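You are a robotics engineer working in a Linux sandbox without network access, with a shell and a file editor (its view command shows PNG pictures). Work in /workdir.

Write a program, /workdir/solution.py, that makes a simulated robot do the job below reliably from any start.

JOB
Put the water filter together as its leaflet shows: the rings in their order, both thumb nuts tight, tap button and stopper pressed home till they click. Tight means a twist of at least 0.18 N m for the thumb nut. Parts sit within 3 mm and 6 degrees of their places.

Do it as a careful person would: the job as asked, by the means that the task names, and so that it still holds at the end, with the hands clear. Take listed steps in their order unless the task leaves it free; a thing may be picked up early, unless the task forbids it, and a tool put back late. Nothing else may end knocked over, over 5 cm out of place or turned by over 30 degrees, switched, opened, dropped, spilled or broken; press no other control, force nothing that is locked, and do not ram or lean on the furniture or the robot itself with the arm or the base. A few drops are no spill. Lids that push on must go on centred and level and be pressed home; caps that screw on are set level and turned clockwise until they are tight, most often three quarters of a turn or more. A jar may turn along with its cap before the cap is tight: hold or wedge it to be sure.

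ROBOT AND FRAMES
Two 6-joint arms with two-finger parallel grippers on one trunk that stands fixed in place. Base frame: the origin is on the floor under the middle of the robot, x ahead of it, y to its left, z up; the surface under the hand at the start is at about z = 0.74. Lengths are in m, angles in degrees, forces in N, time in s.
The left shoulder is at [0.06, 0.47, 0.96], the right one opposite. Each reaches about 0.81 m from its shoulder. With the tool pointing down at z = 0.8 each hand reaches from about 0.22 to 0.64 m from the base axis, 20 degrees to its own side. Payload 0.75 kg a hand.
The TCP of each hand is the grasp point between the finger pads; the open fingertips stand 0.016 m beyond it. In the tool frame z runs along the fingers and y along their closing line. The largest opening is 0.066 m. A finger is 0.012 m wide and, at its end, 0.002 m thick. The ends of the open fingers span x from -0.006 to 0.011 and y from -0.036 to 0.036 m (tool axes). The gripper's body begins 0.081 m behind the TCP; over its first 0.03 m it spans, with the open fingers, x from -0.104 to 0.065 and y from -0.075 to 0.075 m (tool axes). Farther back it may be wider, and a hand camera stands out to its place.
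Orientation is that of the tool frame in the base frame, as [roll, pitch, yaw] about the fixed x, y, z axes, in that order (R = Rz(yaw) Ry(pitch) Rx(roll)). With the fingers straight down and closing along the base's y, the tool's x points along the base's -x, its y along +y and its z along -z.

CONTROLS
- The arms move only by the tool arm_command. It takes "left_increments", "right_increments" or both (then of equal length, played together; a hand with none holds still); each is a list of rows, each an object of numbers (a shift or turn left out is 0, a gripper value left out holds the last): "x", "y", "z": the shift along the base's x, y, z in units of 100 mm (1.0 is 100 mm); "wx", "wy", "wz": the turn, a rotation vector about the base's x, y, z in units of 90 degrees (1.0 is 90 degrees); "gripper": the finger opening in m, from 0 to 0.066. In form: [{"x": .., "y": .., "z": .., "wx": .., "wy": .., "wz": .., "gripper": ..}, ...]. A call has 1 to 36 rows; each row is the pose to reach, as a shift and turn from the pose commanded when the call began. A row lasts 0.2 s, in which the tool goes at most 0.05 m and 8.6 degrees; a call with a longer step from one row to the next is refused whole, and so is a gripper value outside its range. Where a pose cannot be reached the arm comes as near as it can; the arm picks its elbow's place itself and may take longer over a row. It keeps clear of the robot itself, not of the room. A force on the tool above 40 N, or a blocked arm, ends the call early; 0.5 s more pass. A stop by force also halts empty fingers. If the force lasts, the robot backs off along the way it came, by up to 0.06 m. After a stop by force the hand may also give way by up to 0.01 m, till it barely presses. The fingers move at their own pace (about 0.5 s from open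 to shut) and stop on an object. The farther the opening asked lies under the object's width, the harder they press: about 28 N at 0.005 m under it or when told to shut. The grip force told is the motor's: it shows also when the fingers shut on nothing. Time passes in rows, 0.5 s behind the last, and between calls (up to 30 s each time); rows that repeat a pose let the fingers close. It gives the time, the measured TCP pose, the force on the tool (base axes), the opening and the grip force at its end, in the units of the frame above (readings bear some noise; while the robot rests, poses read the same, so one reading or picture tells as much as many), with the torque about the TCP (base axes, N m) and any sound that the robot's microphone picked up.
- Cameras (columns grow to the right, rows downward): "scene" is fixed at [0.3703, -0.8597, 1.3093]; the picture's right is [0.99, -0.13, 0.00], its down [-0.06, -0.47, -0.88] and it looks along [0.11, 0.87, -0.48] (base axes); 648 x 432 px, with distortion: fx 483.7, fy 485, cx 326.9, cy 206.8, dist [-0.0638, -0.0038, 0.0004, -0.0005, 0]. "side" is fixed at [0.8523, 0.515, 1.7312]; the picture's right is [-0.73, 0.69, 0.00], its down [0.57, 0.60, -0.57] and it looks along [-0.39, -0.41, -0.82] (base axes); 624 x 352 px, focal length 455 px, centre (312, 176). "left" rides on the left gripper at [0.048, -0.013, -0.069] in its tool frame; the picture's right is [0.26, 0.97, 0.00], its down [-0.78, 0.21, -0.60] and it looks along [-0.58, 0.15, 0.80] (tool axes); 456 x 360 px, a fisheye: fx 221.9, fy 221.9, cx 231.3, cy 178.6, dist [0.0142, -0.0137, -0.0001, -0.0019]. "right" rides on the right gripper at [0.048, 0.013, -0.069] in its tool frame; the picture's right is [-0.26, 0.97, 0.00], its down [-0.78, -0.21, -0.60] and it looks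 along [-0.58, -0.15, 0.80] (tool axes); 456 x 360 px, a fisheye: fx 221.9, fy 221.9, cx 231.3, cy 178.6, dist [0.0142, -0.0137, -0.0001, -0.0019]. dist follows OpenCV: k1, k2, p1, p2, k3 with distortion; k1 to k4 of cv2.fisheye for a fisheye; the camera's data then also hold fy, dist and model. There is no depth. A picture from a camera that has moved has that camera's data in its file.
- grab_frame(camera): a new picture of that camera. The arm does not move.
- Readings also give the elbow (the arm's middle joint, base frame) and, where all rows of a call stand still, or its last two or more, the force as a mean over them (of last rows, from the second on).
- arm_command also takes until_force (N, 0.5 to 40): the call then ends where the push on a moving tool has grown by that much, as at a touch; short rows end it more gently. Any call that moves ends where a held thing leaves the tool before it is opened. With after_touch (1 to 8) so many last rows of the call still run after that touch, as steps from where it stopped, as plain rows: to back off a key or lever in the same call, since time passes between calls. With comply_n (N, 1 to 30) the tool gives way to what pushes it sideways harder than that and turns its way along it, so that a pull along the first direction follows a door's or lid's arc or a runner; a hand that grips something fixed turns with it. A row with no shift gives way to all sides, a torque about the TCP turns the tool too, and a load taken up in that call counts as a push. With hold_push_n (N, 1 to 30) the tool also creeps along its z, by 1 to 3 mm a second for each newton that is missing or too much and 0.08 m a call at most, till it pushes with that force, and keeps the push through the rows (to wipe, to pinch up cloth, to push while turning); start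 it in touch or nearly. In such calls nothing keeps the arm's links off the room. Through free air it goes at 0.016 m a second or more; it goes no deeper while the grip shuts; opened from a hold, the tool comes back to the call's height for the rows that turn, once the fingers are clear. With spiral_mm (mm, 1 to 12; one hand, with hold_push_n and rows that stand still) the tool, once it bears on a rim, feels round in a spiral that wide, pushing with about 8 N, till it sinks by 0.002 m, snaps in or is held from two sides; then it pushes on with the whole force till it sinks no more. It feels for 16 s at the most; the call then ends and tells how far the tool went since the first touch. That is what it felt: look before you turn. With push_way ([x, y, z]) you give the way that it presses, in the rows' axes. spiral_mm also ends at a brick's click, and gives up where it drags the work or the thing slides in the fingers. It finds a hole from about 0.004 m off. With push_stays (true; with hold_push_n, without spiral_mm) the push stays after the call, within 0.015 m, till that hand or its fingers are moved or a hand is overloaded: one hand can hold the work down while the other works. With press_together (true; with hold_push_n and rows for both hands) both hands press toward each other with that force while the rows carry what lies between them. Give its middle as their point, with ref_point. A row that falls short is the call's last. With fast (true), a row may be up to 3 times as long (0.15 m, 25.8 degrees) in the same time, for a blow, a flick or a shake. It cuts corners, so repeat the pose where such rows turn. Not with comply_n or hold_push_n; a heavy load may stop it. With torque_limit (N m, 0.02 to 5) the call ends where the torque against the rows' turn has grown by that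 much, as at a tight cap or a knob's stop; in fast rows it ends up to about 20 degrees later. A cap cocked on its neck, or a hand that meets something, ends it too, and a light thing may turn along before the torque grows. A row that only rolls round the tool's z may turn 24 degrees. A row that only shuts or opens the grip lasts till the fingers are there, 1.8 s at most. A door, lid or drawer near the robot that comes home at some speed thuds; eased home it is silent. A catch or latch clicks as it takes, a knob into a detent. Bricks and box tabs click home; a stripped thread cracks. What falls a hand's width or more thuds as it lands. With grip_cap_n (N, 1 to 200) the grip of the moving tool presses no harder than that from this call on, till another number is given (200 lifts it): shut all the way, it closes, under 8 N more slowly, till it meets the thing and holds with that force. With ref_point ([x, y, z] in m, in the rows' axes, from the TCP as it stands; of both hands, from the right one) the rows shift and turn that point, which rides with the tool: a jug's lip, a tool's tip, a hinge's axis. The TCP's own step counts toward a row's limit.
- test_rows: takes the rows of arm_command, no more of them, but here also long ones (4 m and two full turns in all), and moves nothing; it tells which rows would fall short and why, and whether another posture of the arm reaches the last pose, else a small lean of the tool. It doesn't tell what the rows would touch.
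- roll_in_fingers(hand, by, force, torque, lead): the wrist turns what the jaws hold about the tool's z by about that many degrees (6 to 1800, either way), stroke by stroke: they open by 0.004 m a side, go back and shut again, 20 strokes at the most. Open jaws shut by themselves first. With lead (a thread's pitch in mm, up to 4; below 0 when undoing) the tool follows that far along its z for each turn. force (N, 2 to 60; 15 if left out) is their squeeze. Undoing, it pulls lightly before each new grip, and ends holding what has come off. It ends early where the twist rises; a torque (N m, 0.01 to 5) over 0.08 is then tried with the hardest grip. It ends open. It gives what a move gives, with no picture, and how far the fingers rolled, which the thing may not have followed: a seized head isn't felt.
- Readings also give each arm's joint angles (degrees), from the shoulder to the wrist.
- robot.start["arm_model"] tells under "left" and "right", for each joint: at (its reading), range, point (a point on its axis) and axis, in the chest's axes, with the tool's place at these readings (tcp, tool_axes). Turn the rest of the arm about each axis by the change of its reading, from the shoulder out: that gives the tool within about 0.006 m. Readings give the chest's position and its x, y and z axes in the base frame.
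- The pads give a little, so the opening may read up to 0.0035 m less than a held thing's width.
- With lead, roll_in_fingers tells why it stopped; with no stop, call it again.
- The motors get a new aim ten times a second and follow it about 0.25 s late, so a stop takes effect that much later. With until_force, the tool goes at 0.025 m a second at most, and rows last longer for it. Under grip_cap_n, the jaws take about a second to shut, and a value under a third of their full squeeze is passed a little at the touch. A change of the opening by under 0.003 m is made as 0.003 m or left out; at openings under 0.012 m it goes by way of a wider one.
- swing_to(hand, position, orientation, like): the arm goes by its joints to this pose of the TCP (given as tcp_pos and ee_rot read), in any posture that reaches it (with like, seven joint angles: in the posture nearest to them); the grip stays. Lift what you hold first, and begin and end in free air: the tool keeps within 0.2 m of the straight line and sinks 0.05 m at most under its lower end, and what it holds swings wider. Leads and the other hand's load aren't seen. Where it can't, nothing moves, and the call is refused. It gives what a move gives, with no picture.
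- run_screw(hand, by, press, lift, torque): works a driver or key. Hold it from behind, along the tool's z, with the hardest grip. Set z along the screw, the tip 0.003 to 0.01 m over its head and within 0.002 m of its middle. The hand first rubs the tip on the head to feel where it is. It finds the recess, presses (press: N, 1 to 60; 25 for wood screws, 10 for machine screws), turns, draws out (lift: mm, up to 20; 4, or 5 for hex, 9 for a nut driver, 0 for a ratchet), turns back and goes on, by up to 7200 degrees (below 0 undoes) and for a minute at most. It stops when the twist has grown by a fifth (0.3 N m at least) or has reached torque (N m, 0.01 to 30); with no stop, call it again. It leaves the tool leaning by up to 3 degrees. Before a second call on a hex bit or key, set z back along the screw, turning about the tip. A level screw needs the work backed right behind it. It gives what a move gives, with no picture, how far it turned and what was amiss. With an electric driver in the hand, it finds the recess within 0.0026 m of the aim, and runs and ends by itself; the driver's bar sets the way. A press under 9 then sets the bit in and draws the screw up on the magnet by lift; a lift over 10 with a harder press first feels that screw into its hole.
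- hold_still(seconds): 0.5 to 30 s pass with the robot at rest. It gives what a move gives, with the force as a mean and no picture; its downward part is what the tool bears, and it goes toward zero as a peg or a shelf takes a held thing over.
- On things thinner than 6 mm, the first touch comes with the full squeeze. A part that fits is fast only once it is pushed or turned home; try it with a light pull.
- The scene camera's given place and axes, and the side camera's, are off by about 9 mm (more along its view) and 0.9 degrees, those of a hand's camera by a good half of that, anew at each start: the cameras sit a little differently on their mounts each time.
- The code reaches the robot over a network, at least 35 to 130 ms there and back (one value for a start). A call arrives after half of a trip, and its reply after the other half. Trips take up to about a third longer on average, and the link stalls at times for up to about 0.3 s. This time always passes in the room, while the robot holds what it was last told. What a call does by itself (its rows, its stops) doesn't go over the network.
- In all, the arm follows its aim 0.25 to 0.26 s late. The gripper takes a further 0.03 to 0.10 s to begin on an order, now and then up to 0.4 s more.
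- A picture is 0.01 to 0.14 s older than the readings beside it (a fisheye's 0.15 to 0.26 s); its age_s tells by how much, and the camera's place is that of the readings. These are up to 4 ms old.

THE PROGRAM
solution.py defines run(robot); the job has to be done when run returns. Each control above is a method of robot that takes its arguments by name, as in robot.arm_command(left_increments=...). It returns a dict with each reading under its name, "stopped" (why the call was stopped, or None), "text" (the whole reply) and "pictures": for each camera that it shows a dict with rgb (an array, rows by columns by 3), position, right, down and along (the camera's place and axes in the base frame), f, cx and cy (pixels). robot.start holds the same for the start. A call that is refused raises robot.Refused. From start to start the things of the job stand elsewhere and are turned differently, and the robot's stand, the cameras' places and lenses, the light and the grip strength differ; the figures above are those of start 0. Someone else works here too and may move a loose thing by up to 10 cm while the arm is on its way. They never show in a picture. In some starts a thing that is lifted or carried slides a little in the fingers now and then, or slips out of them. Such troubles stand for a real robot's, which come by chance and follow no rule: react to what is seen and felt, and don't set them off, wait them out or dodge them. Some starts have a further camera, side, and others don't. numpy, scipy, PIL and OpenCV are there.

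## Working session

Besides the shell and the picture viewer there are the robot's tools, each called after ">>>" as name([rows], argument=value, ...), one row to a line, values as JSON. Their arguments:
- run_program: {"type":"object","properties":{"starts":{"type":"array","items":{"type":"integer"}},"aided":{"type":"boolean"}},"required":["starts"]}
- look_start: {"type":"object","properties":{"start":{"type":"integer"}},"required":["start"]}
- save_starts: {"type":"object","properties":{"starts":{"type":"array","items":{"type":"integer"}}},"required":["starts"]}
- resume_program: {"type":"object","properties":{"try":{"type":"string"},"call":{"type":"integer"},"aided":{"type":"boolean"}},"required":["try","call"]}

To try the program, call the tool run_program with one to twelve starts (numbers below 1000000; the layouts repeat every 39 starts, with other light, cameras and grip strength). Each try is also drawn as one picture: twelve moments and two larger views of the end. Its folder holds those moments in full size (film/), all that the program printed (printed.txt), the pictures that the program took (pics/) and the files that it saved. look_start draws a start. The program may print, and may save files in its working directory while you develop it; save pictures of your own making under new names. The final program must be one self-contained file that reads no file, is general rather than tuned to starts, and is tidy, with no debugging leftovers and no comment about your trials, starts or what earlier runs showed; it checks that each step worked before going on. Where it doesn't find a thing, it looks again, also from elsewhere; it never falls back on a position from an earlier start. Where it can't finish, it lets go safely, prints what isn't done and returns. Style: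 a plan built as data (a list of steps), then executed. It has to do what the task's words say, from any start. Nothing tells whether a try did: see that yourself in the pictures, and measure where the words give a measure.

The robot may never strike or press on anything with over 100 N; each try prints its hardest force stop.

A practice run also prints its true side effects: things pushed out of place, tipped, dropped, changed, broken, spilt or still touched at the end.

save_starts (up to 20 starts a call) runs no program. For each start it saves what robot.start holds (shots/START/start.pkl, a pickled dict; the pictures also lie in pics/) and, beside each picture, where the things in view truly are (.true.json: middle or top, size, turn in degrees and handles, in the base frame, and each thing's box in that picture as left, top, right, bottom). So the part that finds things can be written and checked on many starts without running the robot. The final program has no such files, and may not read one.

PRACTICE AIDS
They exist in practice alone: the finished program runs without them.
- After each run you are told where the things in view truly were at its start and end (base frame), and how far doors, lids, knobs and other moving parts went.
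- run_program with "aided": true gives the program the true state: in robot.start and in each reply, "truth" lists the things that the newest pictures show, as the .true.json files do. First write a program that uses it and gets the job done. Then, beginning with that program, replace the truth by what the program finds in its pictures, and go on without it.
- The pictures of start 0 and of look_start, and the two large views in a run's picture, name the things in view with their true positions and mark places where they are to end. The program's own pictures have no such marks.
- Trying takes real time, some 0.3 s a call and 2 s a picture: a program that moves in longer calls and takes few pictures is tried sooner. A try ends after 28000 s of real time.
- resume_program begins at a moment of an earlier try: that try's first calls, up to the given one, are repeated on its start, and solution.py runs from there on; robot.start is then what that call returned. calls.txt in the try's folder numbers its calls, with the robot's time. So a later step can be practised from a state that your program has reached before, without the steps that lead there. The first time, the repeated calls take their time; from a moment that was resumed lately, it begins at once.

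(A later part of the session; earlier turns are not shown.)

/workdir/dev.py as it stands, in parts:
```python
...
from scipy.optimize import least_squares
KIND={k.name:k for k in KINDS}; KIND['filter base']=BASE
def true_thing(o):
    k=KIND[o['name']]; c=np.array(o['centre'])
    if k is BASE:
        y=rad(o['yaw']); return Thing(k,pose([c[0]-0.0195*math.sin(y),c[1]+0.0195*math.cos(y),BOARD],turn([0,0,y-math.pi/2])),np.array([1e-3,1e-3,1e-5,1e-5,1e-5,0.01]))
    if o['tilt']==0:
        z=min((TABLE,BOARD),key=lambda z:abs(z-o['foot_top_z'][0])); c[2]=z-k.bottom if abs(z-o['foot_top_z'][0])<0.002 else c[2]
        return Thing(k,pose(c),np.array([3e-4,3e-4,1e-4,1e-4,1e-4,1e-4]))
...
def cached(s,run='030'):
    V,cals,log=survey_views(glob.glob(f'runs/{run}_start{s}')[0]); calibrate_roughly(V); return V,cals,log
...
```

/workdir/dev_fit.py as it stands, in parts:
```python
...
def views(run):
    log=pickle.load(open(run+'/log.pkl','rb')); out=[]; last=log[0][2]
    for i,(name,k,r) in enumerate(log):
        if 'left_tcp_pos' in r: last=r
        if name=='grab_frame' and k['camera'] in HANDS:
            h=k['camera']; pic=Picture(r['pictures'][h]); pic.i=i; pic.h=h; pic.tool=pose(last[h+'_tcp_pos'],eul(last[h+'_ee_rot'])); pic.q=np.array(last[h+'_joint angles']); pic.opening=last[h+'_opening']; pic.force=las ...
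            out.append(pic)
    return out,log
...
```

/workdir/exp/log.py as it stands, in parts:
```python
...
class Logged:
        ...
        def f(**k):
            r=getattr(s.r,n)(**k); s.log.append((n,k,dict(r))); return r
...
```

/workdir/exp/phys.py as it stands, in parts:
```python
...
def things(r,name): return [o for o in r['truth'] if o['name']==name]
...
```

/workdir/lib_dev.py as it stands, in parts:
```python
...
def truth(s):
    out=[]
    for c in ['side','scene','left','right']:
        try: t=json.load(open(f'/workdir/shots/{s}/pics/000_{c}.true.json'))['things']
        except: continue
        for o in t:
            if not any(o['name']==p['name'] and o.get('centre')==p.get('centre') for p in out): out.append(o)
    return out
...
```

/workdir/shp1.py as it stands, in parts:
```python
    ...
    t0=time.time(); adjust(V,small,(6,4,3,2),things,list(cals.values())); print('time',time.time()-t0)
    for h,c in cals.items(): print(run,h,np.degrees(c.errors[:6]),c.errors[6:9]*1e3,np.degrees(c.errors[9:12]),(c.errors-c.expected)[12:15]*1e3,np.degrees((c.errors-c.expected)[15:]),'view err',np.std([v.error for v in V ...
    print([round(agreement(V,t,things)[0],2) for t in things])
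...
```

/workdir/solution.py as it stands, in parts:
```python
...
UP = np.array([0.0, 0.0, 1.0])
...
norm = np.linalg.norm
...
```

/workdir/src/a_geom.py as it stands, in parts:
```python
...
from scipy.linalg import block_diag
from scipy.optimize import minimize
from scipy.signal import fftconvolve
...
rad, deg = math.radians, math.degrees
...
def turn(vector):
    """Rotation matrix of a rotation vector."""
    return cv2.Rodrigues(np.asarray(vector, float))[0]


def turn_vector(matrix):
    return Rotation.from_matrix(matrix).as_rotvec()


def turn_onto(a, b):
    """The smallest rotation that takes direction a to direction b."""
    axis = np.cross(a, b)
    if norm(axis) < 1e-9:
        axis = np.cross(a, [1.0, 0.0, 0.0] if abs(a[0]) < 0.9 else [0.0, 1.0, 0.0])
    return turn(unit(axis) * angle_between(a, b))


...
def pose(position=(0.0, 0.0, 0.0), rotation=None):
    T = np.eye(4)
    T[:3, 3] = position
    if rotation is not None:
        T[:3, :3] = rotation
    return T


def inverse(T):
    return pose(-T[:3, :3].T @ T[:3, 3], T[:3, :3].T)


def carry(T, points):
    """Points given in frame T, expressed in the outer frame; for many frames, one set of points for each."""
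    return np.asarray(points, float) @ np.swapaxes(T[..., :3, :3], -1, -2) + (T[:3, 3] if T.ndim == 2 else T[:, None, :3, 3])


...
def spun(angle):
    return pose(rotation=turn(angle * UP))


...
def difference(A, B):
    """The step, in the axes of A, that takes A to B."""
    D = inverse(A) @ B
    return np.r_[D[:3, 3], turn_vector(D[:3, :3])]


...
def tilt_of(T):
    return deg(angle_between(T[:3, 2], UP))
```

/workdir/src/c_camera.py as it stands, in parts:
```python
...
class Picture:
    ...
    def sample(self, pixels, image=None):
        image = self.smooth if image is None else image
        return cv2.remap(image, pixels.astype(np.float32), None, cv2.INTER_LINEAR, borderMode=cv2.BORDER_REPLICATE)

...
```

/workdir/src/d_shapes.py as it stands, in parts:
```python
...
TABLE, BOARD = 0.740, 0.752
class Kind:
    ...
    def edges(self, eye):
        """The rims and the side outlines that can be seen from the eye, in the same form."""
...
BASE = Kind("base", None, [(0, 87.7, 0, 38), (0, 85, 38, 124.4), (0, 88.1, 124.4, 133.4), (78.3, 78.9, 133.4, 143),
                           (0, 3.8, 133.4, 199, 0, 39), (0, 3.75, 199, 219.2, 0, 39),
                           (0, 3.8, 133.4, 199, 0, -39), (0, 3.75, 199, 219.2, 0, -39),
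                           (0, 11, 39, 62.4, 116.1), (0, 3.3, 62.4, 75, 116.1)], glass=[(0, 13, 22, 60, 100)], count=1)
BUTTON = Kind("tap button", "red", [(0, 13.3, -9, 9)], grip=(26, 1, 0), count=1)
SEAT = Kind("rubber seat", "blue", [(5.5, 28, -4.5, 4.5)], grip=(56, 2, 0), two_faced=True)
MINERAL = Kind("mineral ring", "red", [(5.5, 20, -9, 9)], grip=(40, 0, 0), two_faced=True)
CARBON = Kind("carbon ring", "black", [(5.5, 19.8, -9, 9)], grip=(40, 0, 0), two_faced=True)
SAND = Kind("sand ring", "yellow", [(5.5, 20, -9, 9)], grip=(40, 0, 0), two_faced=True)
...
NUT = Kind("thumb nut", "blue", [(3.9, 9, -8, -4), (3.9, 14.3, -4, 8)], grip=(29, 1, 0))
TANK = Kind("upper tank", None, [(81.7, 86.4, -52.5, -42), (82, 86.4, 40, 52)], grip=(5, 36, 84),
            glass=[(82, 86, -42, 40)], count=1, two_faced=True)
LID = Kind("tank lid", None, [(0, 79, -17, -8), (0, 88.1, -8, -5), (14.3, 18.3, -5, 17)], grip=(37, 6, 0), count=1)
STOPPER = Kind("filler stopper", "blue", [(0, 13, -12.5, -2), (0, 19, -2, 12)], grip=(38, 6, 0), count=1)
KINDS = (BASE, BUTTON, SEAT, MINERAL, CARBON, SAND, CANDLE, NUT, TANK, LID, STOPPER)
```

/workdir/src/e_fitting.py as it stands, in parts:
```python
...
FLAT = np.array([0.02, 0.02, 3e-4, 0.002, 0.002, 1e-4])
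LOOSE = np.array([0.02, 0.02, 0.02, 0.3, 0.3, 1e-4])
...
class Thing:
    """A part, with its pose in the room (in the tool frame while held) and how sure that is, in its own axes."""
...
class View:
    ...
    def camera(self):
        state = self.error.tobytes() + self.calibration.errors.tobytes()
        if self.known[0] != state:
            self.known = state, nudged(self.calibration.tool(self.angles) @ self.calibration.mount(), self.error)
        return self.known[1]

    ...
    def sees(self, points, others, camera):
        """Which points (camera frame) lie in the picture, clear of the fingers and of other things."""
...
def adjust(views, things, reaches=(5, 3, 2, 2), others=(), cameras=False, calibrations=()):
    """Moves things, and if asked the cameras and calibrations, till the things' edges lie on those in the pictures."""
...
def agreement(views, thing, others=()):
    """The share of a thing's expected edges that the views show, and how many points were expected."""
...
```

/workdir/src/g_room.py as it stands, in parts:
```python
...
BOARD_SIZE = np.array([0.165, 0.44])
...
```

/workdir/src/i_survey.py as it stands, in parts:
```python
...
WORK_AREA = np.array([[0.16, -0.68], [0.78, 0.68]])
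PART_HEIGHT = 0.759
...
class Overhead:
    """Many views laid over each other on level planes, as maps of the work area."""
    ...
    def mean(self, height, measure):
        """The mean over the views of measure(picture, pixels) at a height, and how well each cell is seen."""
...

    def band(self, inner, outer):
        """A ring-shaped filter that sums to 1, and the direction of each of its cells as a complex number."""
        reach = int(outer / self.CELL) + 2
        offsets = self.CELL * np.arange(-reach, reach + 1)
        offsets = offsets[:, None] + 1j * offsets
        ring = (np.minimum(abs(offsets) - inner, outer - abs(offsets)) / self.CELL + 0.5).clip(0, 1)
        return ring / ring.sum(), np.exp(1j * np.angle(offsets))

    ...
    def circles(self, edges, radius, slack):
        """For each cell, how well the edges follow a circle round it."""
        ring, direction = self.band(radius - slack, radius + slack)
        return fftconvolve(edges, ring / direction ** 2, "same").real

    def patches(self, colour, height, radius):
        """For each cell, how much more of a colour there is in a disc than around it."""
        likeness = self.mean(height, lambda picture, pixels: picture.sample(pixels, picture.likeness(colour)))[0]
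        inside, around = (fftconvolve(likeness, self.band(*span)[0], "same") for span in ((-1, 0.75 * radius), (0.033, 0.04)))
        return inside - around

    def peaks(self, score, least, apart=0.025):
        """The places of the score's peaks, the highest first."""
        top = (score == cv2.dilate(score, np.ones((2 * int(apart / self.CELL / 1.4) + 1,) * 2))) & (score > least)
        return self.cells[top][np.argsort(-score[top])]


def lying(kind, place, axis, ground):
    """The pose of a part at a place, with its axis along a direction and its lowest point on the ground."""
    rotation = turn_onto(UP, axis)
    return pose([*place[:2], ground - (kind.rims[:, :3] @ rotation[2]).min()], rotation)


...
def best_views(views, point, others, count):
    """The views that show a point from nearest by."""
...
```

View /workdir/v/a.png

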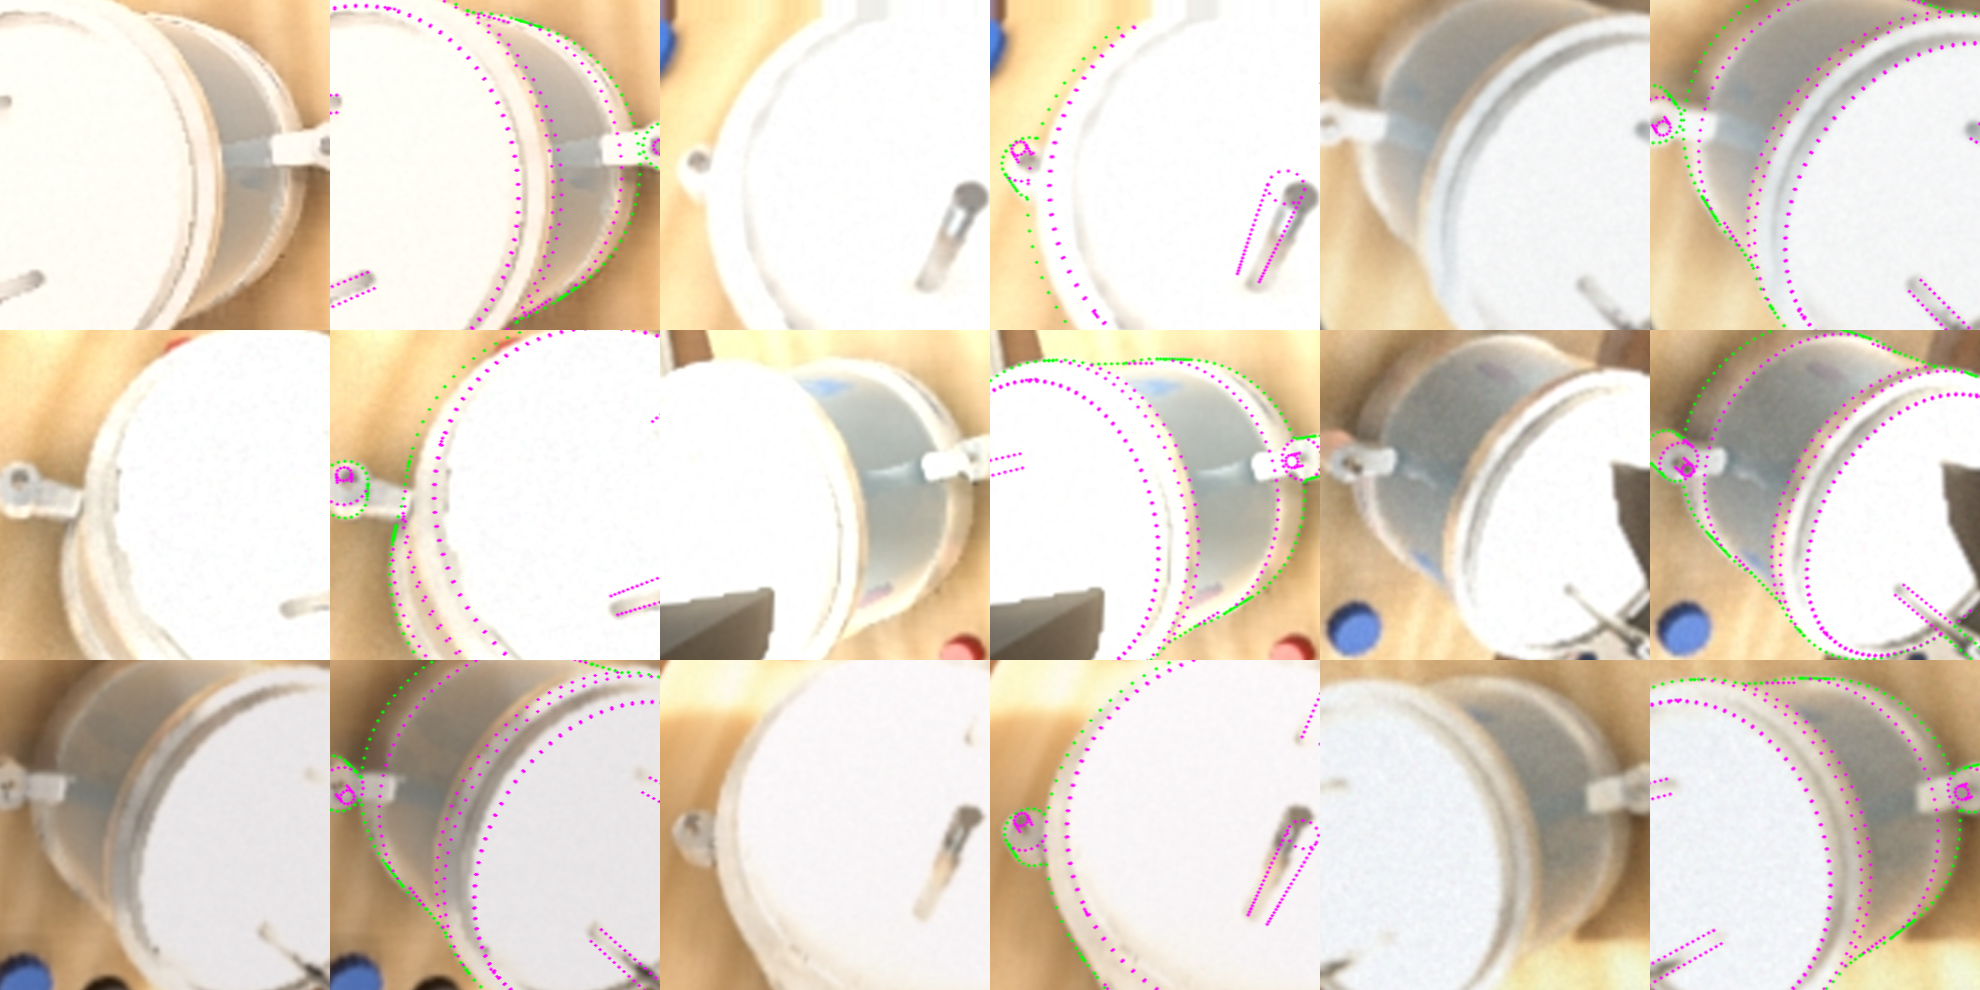

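```bash
cd /workdir && python - <<'E'
s=open('src/i_survey.py').read()
s=s.replace('''        inside, around = (fftconvolve(likeness, self.band(*span)[0], "same") for span in ((-1, 0.75 * radius), (0.033, 0.04)))
        return inside - around
''','''        likeness = cv2.morphologyEx(likeness, cv2.MORPH_TOPHAT, (self.band(-1, 0.036)[0] > 0).astype(np.uint8))
        return fftconvolve(likeness, self.band(-1, 0.8 * radius)[0], "same")
''').replace("how much more of a colour there is in a disc than around it.","how much of a colour there is in a disc round it, wide areas of that colour left out.")
open('src/i_survey.py','w').write(s)
E
cat > t3.py <<'E'
from dev import *
def err(t,T):
    c=[np.array(o['centre']) for o in T if o['name']==t.kind.name]
    return min(((t.place-x)*1e3 for x in c),key=norm) if c else np.zeros(3)
for s in sys.argv[1:]:
    V,cals,log=cached(s); t0=time.time(); O=Overhead(V); T=truth(int(s)%39); things=[]
    for col,kinds in (('blue',(SEAT,NUT,STOPPER)),('red',(MINERAL,BUTTON)),('yellow',(SAND,)),('black',(CARBON,))):
        for p in O.peaks(O.patches(col,PART_HEIGHT,0.016),0.5):
            vs=best_views(V,np.r_[p,PART_HEIGHT],[],6); fits=[]
            for k in kinds:
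                t=Thing(k,lying(k,p,UP,BOARD-0.003),np.array([.02,.02,.006,.3,.3,1e-4])); adjust(vs,[t],(5,4,3,2)); fits.append((agreement(vs,t)[0],t))
            a,t=max(fits,key=lambda f:f[0])
            if a>0.25: things.append(t)
    t1=time.time()
    adjust(V,things,(4,3,3,2,2),cameras=True,calibrations=list(cals.values()))
    E=np.array([err(t,T) for t in things if t.kind is not BUTTON]); print(s,len(things),'median err',np.median(E,axis=0),'mad',np.median(abs(E-np.median(E,axis=0)),axis=0),[np.degrees(c.errors[:6]) for c in cals.values()],f'{t1-t0:.1f} {time.time()-t1:.1f}')
    print('   ',' '.join(f'{t.kind.name[:4]}:{agreement(V,t)[0]:.2f}/{norm(err(t,T)-np.median(E,axis=0)):.0f}/{tilt_of(t.pose):.0f}' for t in things))
E
cat > par.sh <<'E'
#!/bin/bash
# usage: par.sh script.py args...   (splits args over two processes)
export OMP_NUM_THREADS=1 OPENBLAS_NUM_THREADS=1; S=$1; shift; A=(); B=(); i=0
for x in "$@"; do if [ $((i%2)) = 0 ]; then A+=($x); else B+=($x); fi; i=$((i+1)); done
python $S "${A[@]}" > /tmp/o1 2>&1 & python $S "${B[@]}" > /tmp/o2 2>&1; wait; cat /tmp/o1 /tmp/o2
E
chmod +x par.sh; ./par.sh t3.py 24 20 32 17 28 13 6 35 10 22 26 11
```

```text
24 11 median err [-2.49  0.06 -2.44] mad [0.54 0.76 0.61] [array([-0.59,  0.44, -0.22,  2.07,  0.58, -0.34]), array([ 0.25,  0.23, -0.44, -1.39,  1.58, -1.16])] 3.8 1.2
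    rubb:0.79/1/3 rubb:0.79/1/3 rubb:0.76/1/4 fill:0.77/3/5 thum:0.76/1/5 thum:0.77/2/2 mine:0.61/1/1 sand:0.78/1/17 sand:0.70/1/2 carb:0.77/2/2 carb:0.61/1/0
32 9 median err [ 6.49  0.45 -0.25] mad [1.73 1.04 0.59] [array([ 1.19,  0.22, -0.21, -3.22, -0.39,  4.67]), array([ 0.37, -0.15, -0.57, -0.85, -1.93, -0.4 ])] 3.1 1.1
    rubb:0.67/2/15 rubb:0.68/2/16 thum:0.77/3/2 thum:0.76/2/2 fill:0.50/2/8 tap :0.55/7/3 mine:0.80/2/1 carb:0.78/3/18 carb:0.62/2/2
28 12 median err [-2.23 -6.24 -3.05] mad [2.81 1.   0.97] [array([ 0.28,  0.13, -0.07, -3.6 , -1.42, -1.94]), array([-0.21,  0.06,  0.14, -1.93,  2.1 , -1.47])] 3.8 1.4
    rubb:0.72/2/15 rubb:0.65/7/13 thum:0.71/5/3 fill:0.48/4/17 thum:0.78/7/2 mine:0.77/3/0 mine:0.71/7/0 tap :0.77/7/5 sand:0.85/3/19 sand:0.82/5/1 carb:0.73/3/1 carb:0.65/2/1
6 13 median err [ 1.74 -0.87 -1.54] mad [2.05 0.89 0.13] [array([ 0.8 ,  0.09, -0.05, -1.84,  0.77,  0.12]), array([ 0.61,  0.21,  0.04, -1.69, -1.63,  1.08])] 3.6 1.6
    rubb:0.78/3/3 thum:0.89/3/3 rubb:0.77/3/4 rubb:0.76/0/2 thum:0.81/2/2 fill:0.45/3/26 mine:0.72/4/19 mine:0.90/3/0 tap :0.48/2/6 sand:0.77/0/0 sand:0.77/2/19 carb:0.84/1/1 carb:0.75/2/1
10 15 median err [-2.9   3.9  -1.82] mad [4.   0.91 0.36] [array([ 0.64, -0.1 , -0.31,  0.01,  2.41, -1.62]), array([-0.08,  0.33, -0.14,  2.74, -2.56, -0.4 ])] 4.3 1.7
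    rubb:0.81/0/2 rubb:0.77/1/4 thum:0.79/4/2 rubb:0.80/7/2 thum:0.46/9/17 fill:0.51/4/7 mine:0.49/4/17 mine:0.85/9/1 tap :0.77/5/6 sand:0.86/4/1 sand:0.79/3/1 carb:0.47/6/22 carb:0.78/1/1 carb:0.32/382/50 carb:0.27/246/50
26 12 median err [ 1.39  0.35 -3.93] mad [0.42 0.68 0.8 ] [array([-0.43,  0.35, -0.31,  1.86, -0.46, -4.63]), array([-0.19,  0.4 ,  0.13,  0.53, -0.59, -2.1 ])] 3.5 1.5
    rubb:0.66/1/11 rubb:0.78/1/2 thum:0.70/1/2 thum:0.77/4/1 fill:0.45/5/28 mine:0.88/2/1 mine:0.83/1/1 tap :0.81/4/3 sand:0.91/1/1 sand:0.87/1/1 carb:0.48/3/13 carb:0.79/1/1
20 7 median err [ 1.14 -2.5  -3.23] mad [0.52 0.76 0.3 ] [array([ 0.37, -0.23, -0.52, -1.71,  0.3 , -0.21]), array([ 0.28,  0.35,  0.07, -1.95, -0.63, -0.56])] 3.9 0.9
    rubb:0.79/1/2 rubb:0.77/1/4 thum:0.82/2/2 rubb:0.78/1/4 fill:0.66/1/4 thum:0.76/4/4 carb:0.80/0/1
17 12 median err [ 4.97 -3.13 -4.09] mad [2.54 1.44 0.6 ] [array([-2.  ,  0.27, -0.98,  5.55, -2.48,  1.24]), array([-1.12,  0.54, -0.06,  2.03, -0.04, -0.16])] 3.5 1.3
    rubb:0.63/3/11 rubb:0.76/2/2 rubb:0.76/3/2 thum:0.77/4/1 thum:0.69/7/9 fill:0.67/0/3 rubb:0.30/441/18 mine:0.61/3/21 tap :0.63/7/4 carb:0.71/1/1 carb:0.71/8/31 carb:0.26/284/4
13 14 median err [-0.55 -1.7  -3.65] mad [0.68 1.21 0.23] [array([-0.39,  0.15,  0.3 ,  1.03, -0.76,  2.18]), array([ 1.05,  0.08, -0.41, -4.3 ,  0.61, -0.94])] 4.6 1.7
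    rubb:0.76/2/2 rubb:0.84/1/1 rubb:0.84/1/1 thum:0.78/1/2 thum:0.81/1/2 fill:0.65/1/7 thum:0.41/614/40 rubb:0.36/482/44 mine:0.83/2/21 mine:0.88/1/1 sand:0.88/2/1 sand:0.82/1/1 carb:0.84/1/1 carb:0.87/1/1
35 13 median err [ 2.3  -4.24 -1.39] mad [1.72 0.31 0.6 ] [array([ 0.04,  0.09, -0.26, -1.61, -1.62, -3.47]), array([ 0.55, -0.56,  0.07, -3.37,  0.05,  1.4 ])] 4.0 1.5
    thum:0.74/6/1 rubb:0.72/1/3 rubb:0.71/1/4 fill:0.50/5/20 thum:0.75/2/4 rubb:0.52/4/2 rubb:0.50/5/9 mine:0.75/1/30 mine:0.71/1/23 tap :0.63/5/6 sand:0.79/1/1 carb:0.70/2/28 carb:0.31/272/40
22 11 median err [-2.71  1.83 -4.92] mad [1.02 0.8  1.22] [array([0.03, 0.57, 0.34, 0.59, 0.22, 0.52]), array([ 0.41,  0.18,  0.27, -0.97, -0.74, -1.57])] 4.1 1.3
    rubb:0.82/2/1 fill:0.81/1/6 thum:0.81/2/2 rubb:0.77/1/2 thum:0.86/2/1 mine:0.68/3/28 tap :0.79/6/6 sand:0.78/3/2 carb:0.72/2/2 carb:0.84/1/1 carb:0.28/461/8
11 8 median err [-5.02 -2.88  0.  ] mad [1.19 0.2  0.46] [array([ 0.57,  0.42, -0.22, -3.17,  0.88,  6.07]), array([-0.63,  0.18,  0.02,  0.8 ,  2.15, -2.19])] 3.5 1.1
    rubb:0.78/0/2 rubb:0.78/0/2 thum:0.72/1/4 thum:0.52/5/16 fill:0.34/6/29 mine:0.66/1/39 sand:0.54/2/0 carb:0.83/3/28
```

```bash
cd /workdir && python - <<'E'
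s=open('src/i_survey.py').read()
a=s.index('def lying(')
s=s[:a]+'''def find_board(overhead):
    """The board's pose: the rectangle of its size that stands out brightest from the table."""
    shade = overhead.mean(BOARD, lambda picture, pixels: np.log(picture.sample(pixels)[..., 1] + 20))[0]
    slopes = np.dstack(np.gradient(shade)).reshape(-1, 2).clip(-0.08, 0.08)
    fits = []
    for heading in np.radians(np.arange(-20, 20.1, 0.25)):
        axes = turn(heading * UP)[:, :2].T
        middle, score = np.array([0, 0, (BOARD + TABLE) / 2]), 0.0
        for axis, half in zip(axes, BOARD_SIZE):
            along = overhead.cells.reshape(-1, 2) @ axis[:2] / overhead.CELL + 500
            rise, span = np.bincount(along.round().astype(int), slopes @ axis[:2], 1000), round(2 * half / overhead.CELL)
            both = np.convolve(rise[:-span] - rise[span:], [1, 2, 1], "same")
            middle, score = middle + axis * ((both.argmax() - 500) * overhead.CELL + half), score + both.max()
        fits.append((score, pose(middle, turn(heading * UP))))
    return max(fits, key=lambda fit: fit[0])[1]


def lying(kind, place, axis, ground):
    """The pose of a part at a place, with its axis along a direction and its lowest point on the ground."""
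    rotation = turn_onto(UP, axis)
    return pose([*place[:2], ground - (kind.rims[:, :3] @ rotation[2]).min()], rotation)


def slanted(tilt, heading):
    return turn(heading * UP) @ turn([0, rad(tilt), 0]) @ UP


def best_views(views, point, others, count):
    """The views that show a point from nearest by."""
    rated = []
    for view in views:
        local = carry(inverse(view.camera()), point + 0.012 * np.array([[1, 0, 0], [-1, 0, 0], [0, 1, 0], [0, -1, 0]]))
        rated.append(view.sees(local, others, view.camera()).mean() ** 2 / norm(local[0]))
    return [views[index] for index in np.argsort(rated)[::-1][:count] if rated[index] > 0]


def find_base(views, overhead):
    """The base by its top rim, turned so that its rods fall on dark spots and its tap on a round one."""
    place = overhead.peaks(overhead.circles(overhead.edges(BOARD + 0.135), 0.087, 0.003), 0)[0]
    headings = np.radians(np.arange(0, 360, 1.0))
    poses = pose([*place, BOARD]) @ np.array([spun(heading) for heading in headings])
    shade = sum(overhead.mean(BOARD + height, lambda picture, pixels: picture.sample(pixels)[..., 2] - 255)[0] for height in (0.17, 0.2))
    dark = -overhead.at(cv2.morphologyEx(-shade, cv2.MORPH_TOPHAT, np.ones((9, 9))), carry(poses, RODS)).sum(1)
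    tap = overhead.circles(overhead.edges(BOARD + 0.06), 0.011, 0.002)
    rods = dark[:180].argmin() + np.array([0, 180])
    print('tap',overhead.at(tap, carry(poses[rods], [TAP])).ravel(),rods)
    return Thing(BASE, poses[rods[overhead.at(tap, carry(poses[rods], [TAP])).argmax()]], FLAT + [0, 0, 0, 0, 0, 0.1])
'''
s=s.replace('''    def band(self''','''    def at(self, layer, points):
        return map_coordinates(layer, np.moveaxis((points[..., :2] - WORK_AREA[0]) / self.CELL, -1, 0), order=1)

    def band(self''')
open('src/i_survey.py','w').write(s)
s=open('src/d_shapes.py').read()
s=s.replace('''KINDS = (''','''RODS, TAP = np.array([[0, 0.039, 0.1334], [0, -0.039, 0.1334]]), np.array([0.1161, 0, 0.0624])
KINDS = (''')
open('src/d_shapes.py','w').write(s)
E
sed -i 's/^from scipy.optimize import minimize/from scipy.ndimage import map_coordinates\nfrom scipy.optimize import minimize/' src/a_geom.py
cat > t3.py <<'E'
from dev import *
def err(t,T):
    c=[np.array(o['centre']) for o in T if o['name']==t.kind.name]
    return min(((t.place-x)*1e3 for x in c),key=norm) if c else np.zeros(3)
for s in sys.argv[1:]:
    V,cals,log=cached(s); t0=time.time(); O=Overhead(V); T=truth(int(s)%39); things=[]; board=find_board(O); t1=time.time()
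    for col,kinds in (('blue',(SEAT,NUT,STOPPER)),('red',(MINERAL,BUTTON)),('yellow',(SAND,)),('black',(CARBON,))):
        for p in O.peaks(O.patches(col,PART_HEIGHT,0.016),0.5):
            if any(norm(t.place[:2]-p)<0.03 for t in things): continue
            vs=best_views(V,np.r_[p,PART_HEIGHT],[],6); fits=[]; on=(abs(carry(inverse(board),np.r_[p,0]))[:2]<BOARD_SIZE-0.008).all()
            for k in kinds:
                t=Thing(k,lying(k,p,UP,BOARD if on else BOARD-0.005),FLAT if on else LOOSE); adjust(vs,[t],(5,4,3,2)); fits.append((agreement(vs,t)[0],t))
            a,t=max(fits,key=lambda f:f[0])
            if a>0.3: things.append(t)
    C=list(cals.values())
    adjust(V,things,(4,3,3,2),cameras=True,calibrations=C)
    O=Overhead(V); base=find_base(V,O); big=[base]; b0=base.pose.copy()
    for k,z,r,sl in ((TANK,0.856,0.084,0.004),(LID,0.763,0.088,0.003)):
        p=[p for p in O.peaks(O.circles(O.edges(z),r,sl),0) if all(norm(p-b.place[:2])>0.12 for b in big)][0]
        t=Thing(k,lying(k,p,UP,BOARD-0.002),LOOSE); adjust(V,[t],(8,5,3,2),big); big.append(t)
    adjust(V,[base],(2,2),big); 
    adjust(V,things+big,(2,2,2),cameras=True,calibrations=C); board=find_board(O)
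    b=[true_thing(o) for o in T if o['name']=='filter base'][0]; things=[t for t in things if norm(err(t,T))<20]
    A=np.array([t.place for t in things if t.kind is not BUTTON]); B=A-np.array([err(t,T) for t in things if t.kind is not BUTTON])/1e3
    R=Rotation.align_vectors(B-B.mean(0),A-A.mean(0))[0].as_matrix(); G=pose(B.mean(0)-R@A.mean(0),R)
    print(s,'board',difference(base.pose@spun(math.pi),board)[[0,1,5]]*[1e3,1e3,57.3],'base moved',difference(b0,base.pose)[[0,1,5]]*[1e3,1e3,57.3],'base err',difference(b.pose,G@base.pose)*np.r_[[1e3]*3,[57.3]*3],'G',np.degrees(turn_vector(R)),(B-A).mean(0)*1e3,f'{t1-t0:.1f} {time.time()-t1:.1f}')
    print('   ',' '.join(f'{t.kind.name[:4]}:{agreement(V,t,big)[0]:.2f}/{norm(err(Thing(t.kind,G@t.pose),T)):.1f}/{tilt_of(t.pose):.0f}' for t in things+big), 'view err',np.degrees(np.std([v.error[3:] for v in V])).round(3))
    pickle.dump(([v.error for v in V],[c.errors for c in C],[(t.kind.name,t.pose) for t in things+big]),open(f'/tmp/fit{s}.pkl','wb'))
E
./par.sh t3.py 24 20 32 17 28 13 6 35 10 22 26 11
```

```text
tap [-0.    0.07] [  3 183]
24 board [-39.81   0.31   0.  ] base moved [ 1.6   0.71 -3.5 ] base err [-1.03 -0.26  0.22 -0.09  0.58 -0.34] G [ 0.02 -0.06  0.17] [2.27 0.79 0.15] 1.1 10.9
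    rubb:0.78/0.8/3 rubb:0.76/0.6/0 fill:0.74/1.1/0 thum:0.76/0.3/0 thum:0.80/0.5/0 mine:0.79/0.1/0 sand:0.79/0.3/17 sand:0.70/0.5/0 carb:0.76/0.3/2 carb:0.83/0.4/0 base:0.49/0.0/1 uppe:0.67/1.8/0 tank:0.75/1.8/0 view err 0.056
tap [ 0.02 -0.02] [174 354]
32 board [-40.23  -0.8   -0.12] base moved [1.06 0.87 2.12] base err [-0.95 -0.09 -0.08 -0.23  0.22 -0.22] G [ 0.04  0.1  -0.34] [-5.73  0.02  0.06] 1.0 10.2
    rubb:0.67/0.6/17 rubb:0.67/0.8/16 thum:0.77/0.6/2 thum:0.77/0.4/0 fill:0.73/0.3/0 tap :0.79/0.0/0 mine:0.81/0.8/1 carb:0.79/0.5/18 carb:0.80/0.9/0 base:0.48/0.0/0 uppe:0.66/3.0/0 tank:0.68/1.0/1 view err 0.055
tap [ 0.05 -0.05] [174 354]
28 board [-39.14   0.67  -0.19] base moved [ 0.17 -2.75  3.44] base err [-0.63 -0.72 -0.22  0.07  0.01  0.24] G [-0.06  0.15  0.8 ] [1.9  6.79 0.39] 1.1 11.4
    rubb:0.73/0.1/16 rubb:0.65/1.6/13 thum:0.75/0.5/0 fill:0.71/0.7/0 thum:0.79/1.1/3 mine:0.88/0.4/0 mine:0.76/1.2/0 tap :0.77/0.0/0 sand:0.85/0.5/19 sand:0.82/1.0/0 carb:0.77/0.8/0 carb:0.78/0.3/0 base:0.55/0.0/0 uppe:0.73/1.6/0 tank:0.77/2.4/1 view err 0.07
tap [-0.04  0.12] [  0 180]
6 board [-40.79   0.02   0.13] base moved [ 0.41 -0.56  1.87] base err [-0.23 -0.5   0.97 -0.04  0.7  -0.45] G [-0.01 -0.45 -0.32] [-1.84  0.25  0.29] 1.0 10.6
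    rubb:0.79/1.1/0 thum:0.88/1.6/3 rubb:0.78/0.6/2 thum:0.80/0.6/0 fill:0.60/1.5/27 mine:0.73/2.5/19 mine:0.90/1.2/0 tap :0.68/0.0/0 sand:0.79/0.5/0 sand:0.75/0.6/19 carb:0.84/1.0/0 carb:0.77/0.9/0 base:0.55/0.0/0 uppe:0.61/3.5/0 tank:0.81/3.1/0 view err 0.054
tap [ 0.02 -0.02] [  6 186]
10 board [  41.16   -0.28 -179.96] base moved [ 1.96  2.89 -3.05] base err [  -0.65   -0.49    0.25   -0.52   -0.11 -180.  ] G [-0.02 -0.01 -0.94] [-0.41 -4.87  0.31] 1.1 11.3
    rubb:0.80/1.1/2 thum:0.79/1.2/0 rubb:0.82/1.1/0 thum:0.47/2.6/16 fill:0.76/0.7/7 mine:0.50/1.9/18 mine:0.85/1.9/0 tap :0.76/0.0/0 sand:0.86/1.0/0 sand:0.83/0.5/0 carb:0.49/1.1/25 carb:0.85/0.7/0 base:0.57/0.0/0 uppe:0.71/3.2/7 tank:0.79/1.8/1 view err 0.06
tap [ 0.03 -0.01] [177 357]
26 board [-40.    -0.25  -0.16] base moved [-0.5  -2.85  4.41] base err [-0.78 -0.72  2.4  -0.04  0.89  0.49] G [-0.06 -0.72  0.07] [-2.46 -0.88  1.7 ] 1.1 10.7
    rubb:0.66/1.9/11 rubb:0.80/0.7/0 thum:0.75/1.5/0 thum:0.77/4.1/2 fill:0.64/3.2/18 mine:0.88/1.8/0 mine:0.82/1.0/0 tap :0.80/0.0/0 sand:0.91/2.7/0 sand:0.88/1.7/0 carb:0.48/3.1/12 carb:0.85/1.2/0 base:0.55/0.0/0 uppe:0.70/6.6/7 tank:0.81/5.4/0 view err 0.062
tap [-0.02 -0.05] [  6 186]
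20 board [ 73.04  11.88 179.67] base moved [-1.35  1.57 -4.91] base err [  -0.14    0.06   -0.06   -0.62   -0.06 -179.87] G [-0.1   0.1   0.06] [-1.75  1.7  -0.26] 1.0 10.2
    rubb:0.78/0.3/0 rubb:0.76/0.5/0 thum:0.81/0.8/0 fill:0.75/0.3/0 thum:0.75/1.1/4 carb:0.80/0.6/0 base:0.52/0.0/1 uppe:0.64/1.9/0 tank:0.78/1.1/1 view err 0.05
tap [-0.07  0.03] [174 354]
17 board [  40.79    1.34 -179.71] base moved [-2.69  2.72  5.45] base err [ -0.6   -1.01   0.21   0.78   0.26 179.89] G [-0.03 -0.08  0.43] [-5.04 -0.02  0.06] 1.0 10.8
    rubb:0.64/0.9/13 rubb:0.75/0.2/0 thum:0.77/0.8/0 thum:0.69/0.5/0 fill:0.70/0.4/0 mine:0.62/0.4/22 tap :0.65/0.0/0 carb:0.82/0.3/0 carb:0.69/0.6/31 base:0.52/0.0/0 uppe:0.56/2.7/0 tank:0.79/1.8/1 view err 0.076
tap [0.25 0.03] [174 354]
13 board [-39.48   1.24   0.1 ] base moved [ 0.27 -3.41  2.9 ] base err [-1.12 -0.79 -0.3  -0.03  0.19  0.02] G [0.03 0.06 0.12] [-0.53  2.04  0.21] 1.0 11.4
    rubb:0.77/1.4/0 rubb:0.86/0.9/0 thum:0.84/0.7/0 thum:0.85/0.9/0 fill:0.76/0.4/0 mine:0.83/1.4/20 mine:0.88/0.8/0 sand:0.87/1.3/0 sand:0.84/0.2/0 carb:0.86/0.4/1 carb:0.87/0.5/0 base:0.64/0.0/0 uppe:0.78/2.3/0 tank:0.84/1.6/0 view err 0.059
tap [-0.03  0.21] [  3 183]
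35 board [-39.21   0.01   0.08] base moved [-0.09  2.31 -2.58] base err [-0.19  0.35  0.47  0.26  0.5  -0.13] G [-0.12 -0.13  0.45] [-3.47  4.36  0.23] 1.1 10.3
    thum:0.72/0.7/1 rubb:0.71/0.7/4 fill:0.61/4.0/23 thum:0.76/0.9/0 rubb:0.71/0.6/0 mine:0.75/0.7/30 mine:0.73/0.4/24 tap :0.63/0.0/0 sand:0.82/0.9/1 carb:0.72/0.6/30 base:0.48/0.0/0 uppe:0.61/3.0/0 tank:0.84/2.4/0 view err 0.05
tap [-0.02  0.27] [ 93 273]
22 board [ 24.1   79.04 -91.87] base moved [ 1.63  2.45 -1.89] base err [-0.67  1.51 -1.55  0.33 -0.27 -0.04] G [-0.4   0.11 -0.15] [ 0.67 -0.93 -1.42] 1.0 10.3
    rubb:0.81/3.0/0 fill:0.77/0.7/0 thum:0.79/0.8/0 rubb:0.76/1.8/0 thum:0.49/7.0/0 mine:0.85/1.2/28 tap :0.74/0.0/0 sand:0.77/3.9/0 carb:0.84/0.9/0 carb:0.87/2.9/0 base:0.59/0.0/0 uppe:0.69/2.5/0 tank:0.79/2.6/0 view err 0.048
tap [0.12 0.01] [177 357]
11 board [-40.49  -0.09  -0.32] base moved [ 0.36 -0.95  2.07] base err [ 0.42  0.18  1.46 -0.35  1.03  0.37] G [ 0.16 -0.76  0.3 ] [3.29 3.24 0.84] 1.1 9.7
    rubb:0.77/1.4/2 thum:0.77/1.3/0 thum:0.51/1.4/15 fill:0.54/6.3/30 mine:0.66/1.9/38 sand:0.81/2.7/0 carb:0.83/2.1/28 base:0.50/0.0/0 uppe:0.59/5.7/0 tank:0.75/2.5/0 view err 0.054
```

```bash
cd /workdir && cat src/i_survey.py | sed -n 50,175p
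```

```text
        trials = np.tile(offsets, (7 ** 3, 1, 1))
        trials[:, index, 3:] = 0.8 * (np.indices((7, 7, 7)).reshape(3, -1).T - 3)
        offsets = min(trials, key=lambda trial: scatter(trial.ravel(), 0.015, pairs))
    for width in (0.012, 0.006):
        offsets = minimize(scatter, offsets.ravel(), (width, slice(None)), tol=0.05).x
    for arm, offset in zip(arms, offsets.reshape(-1, 6)):
        arm.errors[:6] += offset * arm.spread[:6]


class Overhead:
    """Many views laid over each other on level planes, as maps of the work area."""

    CELL = 0.002

    def __init__(self, views, others=()):
        self.views, self.masks = views, []
        self.cells = np.stack(np.meshgrid(*(np.arange(*span, self.CELL) for span in WORK_AREA.T), indexing="ij"), -1)
        for view in views:
            camera, picture = view.camera(), view.picture
            pixels = np.stack(np.meshgrid(np.arange(1.5, picture.width, 4), np.arange(1.5, picture.height, 4)), -1)
            rays = picture.rays(pixels)
            clear = view.sees(rays * on_level(camera, rays, PART_HEIGHT)[1][:, None].clip(0, 1), others, camera)
            self.masks.append(cv2.erode(clear.reshape(pixels.shape[:2]).astype(np.float32), None))

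    def mean(self, height, measure):
        """The mean over the views of measure(picture, pixels) at a height, and how well each cell is seen."""
        points = np.dstack([self.cells, np.full(self.cells.shape[:2], height)]).astype(np.float32)
        total = weights = 0.0
        for view, mask in zip(self.views, self.masks):
            camera = view.camera()
            local = (points - camera[:3, 3].astype(np.float32)) @ camera[:3, :3].astype(np.float32)
            pixels = view.picture.project(local)
            sharpness = (0.33 * max(camera[2, 3] - height, 0) / (local ** 2).sum(-1)) ** 2
            weight = view.picture.sample((pixels - 1.5) / 4, mask) * sharpness.clip(0, 2) * (sharpness > 0.04)
            total, weights = total + weight * measure(view.picture, pixels), weights + weight
        return total / (weights + 0.15), weights

    def at(self, layer, points):
        return map_coordinates(layer, np.moveaxis((points[..., :2] - WORK_AREA[0]) / self.CELL, -1, 0), order=1)

    def band(self, inner, outer):
        """A ring-shaped filter that sums to 1, and the direction of each of its cells as a complex number."""
        reach = int(outer / self.CELL) + 2
        offsets = self.CELL * np.arange(-reach, reach + 1)
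        offsets = offsets[:, None] + 1j * offsets
        ring = (np.minimum(abs(offsets) - inner, outer - abs(offsets)) / self.CELL + 0.5).clip(0, 1)
        return ring / ring.sum(), np.exp(1j * np.angle(offsets))

    def edges(self, height):
        """Strength of the edges, with twice their direction as the phase."""
        def measure(picture, pixels):
            down, right = np.gradient(picture.sample(pixels), axis=(0, 1))
            tensor = ((down + 1j * right) ** 2).mean(-1)
            return tensor / (abs(tensor) + 6.0 ** 2)
        return self.mean(height, measure)[0]

    def circles(self, edges, radius, slack):
        """For each cell, how well the edges follow a circle round it."""
        ring, direction = self.band(radius - slack, radius + slack)
        return fftconvolve(edges, ring / direction ** 2, "same").real

    def patches(self, colour, height, radius):
        """For each cell, how much of a colour there is in a disc round it, wide areas of that colour left out."""
        likeness = self.mean(height, lambda picture, pixels: picture.sample(pixels, picture.likeness(colour)))[0]
        likeness = cv2.morphologyEx(likeness, cv2.MORPH_TOPHAT, (self.band(-1, 0.036)[0] > 0).astype(np.uint8))
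        return fftconvolve(likeness, self.band(-1, 0.8 * radius)[0], "same")

    def peaks(self, score, least, apart=0.025):
        """The places of the score's peaks, the highest first."""
        top = (score == cv2.dilate(score, np.ones((2 * int(apart / self.CELL / 1.4) + 1,) * 2))) & (score > least)
        return self.cells[top][np.argsort(-score[top])]


def find_board(overhead):
    """The board's pose: the rectangle of its size that stands out brightest from the table."""
    shade = overhead.mean(BOARD, lambda picture, pixels: np.log(picture.sample(pixels)[..., 1] + 20))[0]
    slopes = np.dstack(np.gradient(shade)).reshape(-1, 2).clip(-0.08, 0.08)
    fits = []
    for heading in np.radians(np.arange(-20, 20.1, 0.25)):
        axes = turn(heading * UP)[:, :2].T
        middle, score = np.array([0, 0, (BOARD + TABLE) / 2]), 0.0
        for axis, half in zip(axes, BOARD_SIZE):
            along = overhead.cells.reshape(-1, 2) @ axis[:2] / overhead.CELL + 500
            rise, span = np.bincount(along.round().astype(int), slopes @ axis[:2], 1000), round(2 * half / overhead.CELL)
            both = np.convolve(rise[:-span] - rise[span:], [1, 2, 1], "same")
            middle, score = middle + axis * ((both.argmax() - 500) * overhead.CELL + half), score + both.max()
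        fits.append((score, pose(middle, turn(heading * UP))))
    return max(fits, key=lambda fit: fit[0])[1]


def lying(kind, place, axis, ground):
    """The pose of a part at a place, with its axis along a direction and its lowest point on the ground."""
    rotation = turn_onto(UP, axis)
    return pose([*place[:2], ground - (kind.rims[:, :3] @ rotation[2]).min()], rotation)


def slanted(tilt, heading):
    return turn(heading * UP) @ turn([0, rad(tilt), 0]) @ UP


def best_views(views, point, others, count):
    """The views that show a point from nearest by."""
    rated = []
    for view in views:
        local = carry(inverse(view.camera()), point + 0.012 * np.array([[1, 0, 0], [-1, 0, 0], [0, 1, 0], [0, -1, 0]]))
        rated.append(view.sees(local, others, view.camera()).mean() ** 2 / norm(local[0]))
    return [views[index] for index in np.argsort(rated)[::-1][:count] if rated[index] > 0]


def find_base(views, overhead):
    """The base by its top rim, turned so that its rods fall on dark spots and its tap on a round one."""
    place = overhead.peaks(overhead.circles(overhead.edges(BOARD + 0.135), 0.087, 0.003), 0)[0]
    headings = np.radians(np.arange(0, 360, 1.0))
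    poses = pose([*place, BOARD]) @ np.array([spun(heading) for heading in headings])
    shade = sum(overhead.mean(BOARD + height, lambda picture, pixels: picture.sample(pixels)[..., 2] - 255)[0] for height in (0.17, 0.2))
    dark = -overhead.at(cv2.morphologyEx(-shade, cv2.MORPH_TOPHAT, np.ones((9, 9))), carry(poses, RODS)).sum(1)
    tap = overhead.circles(overhead.edges(BOARD + 0.06), 0.011, 0.002)
    rods = dark[:180].argmin() + np.array([0, 180])
    print('tap',overhead.at(tap, carry(poses[rods], [TAP])).ravel(),rods)
    return Thing(BASE, poses[rods[overhead.at(tap, carry(poses[rods], [TAP])).argmax()]], FLAT + [0, 0, 0, 0, 0, 0.1])
```

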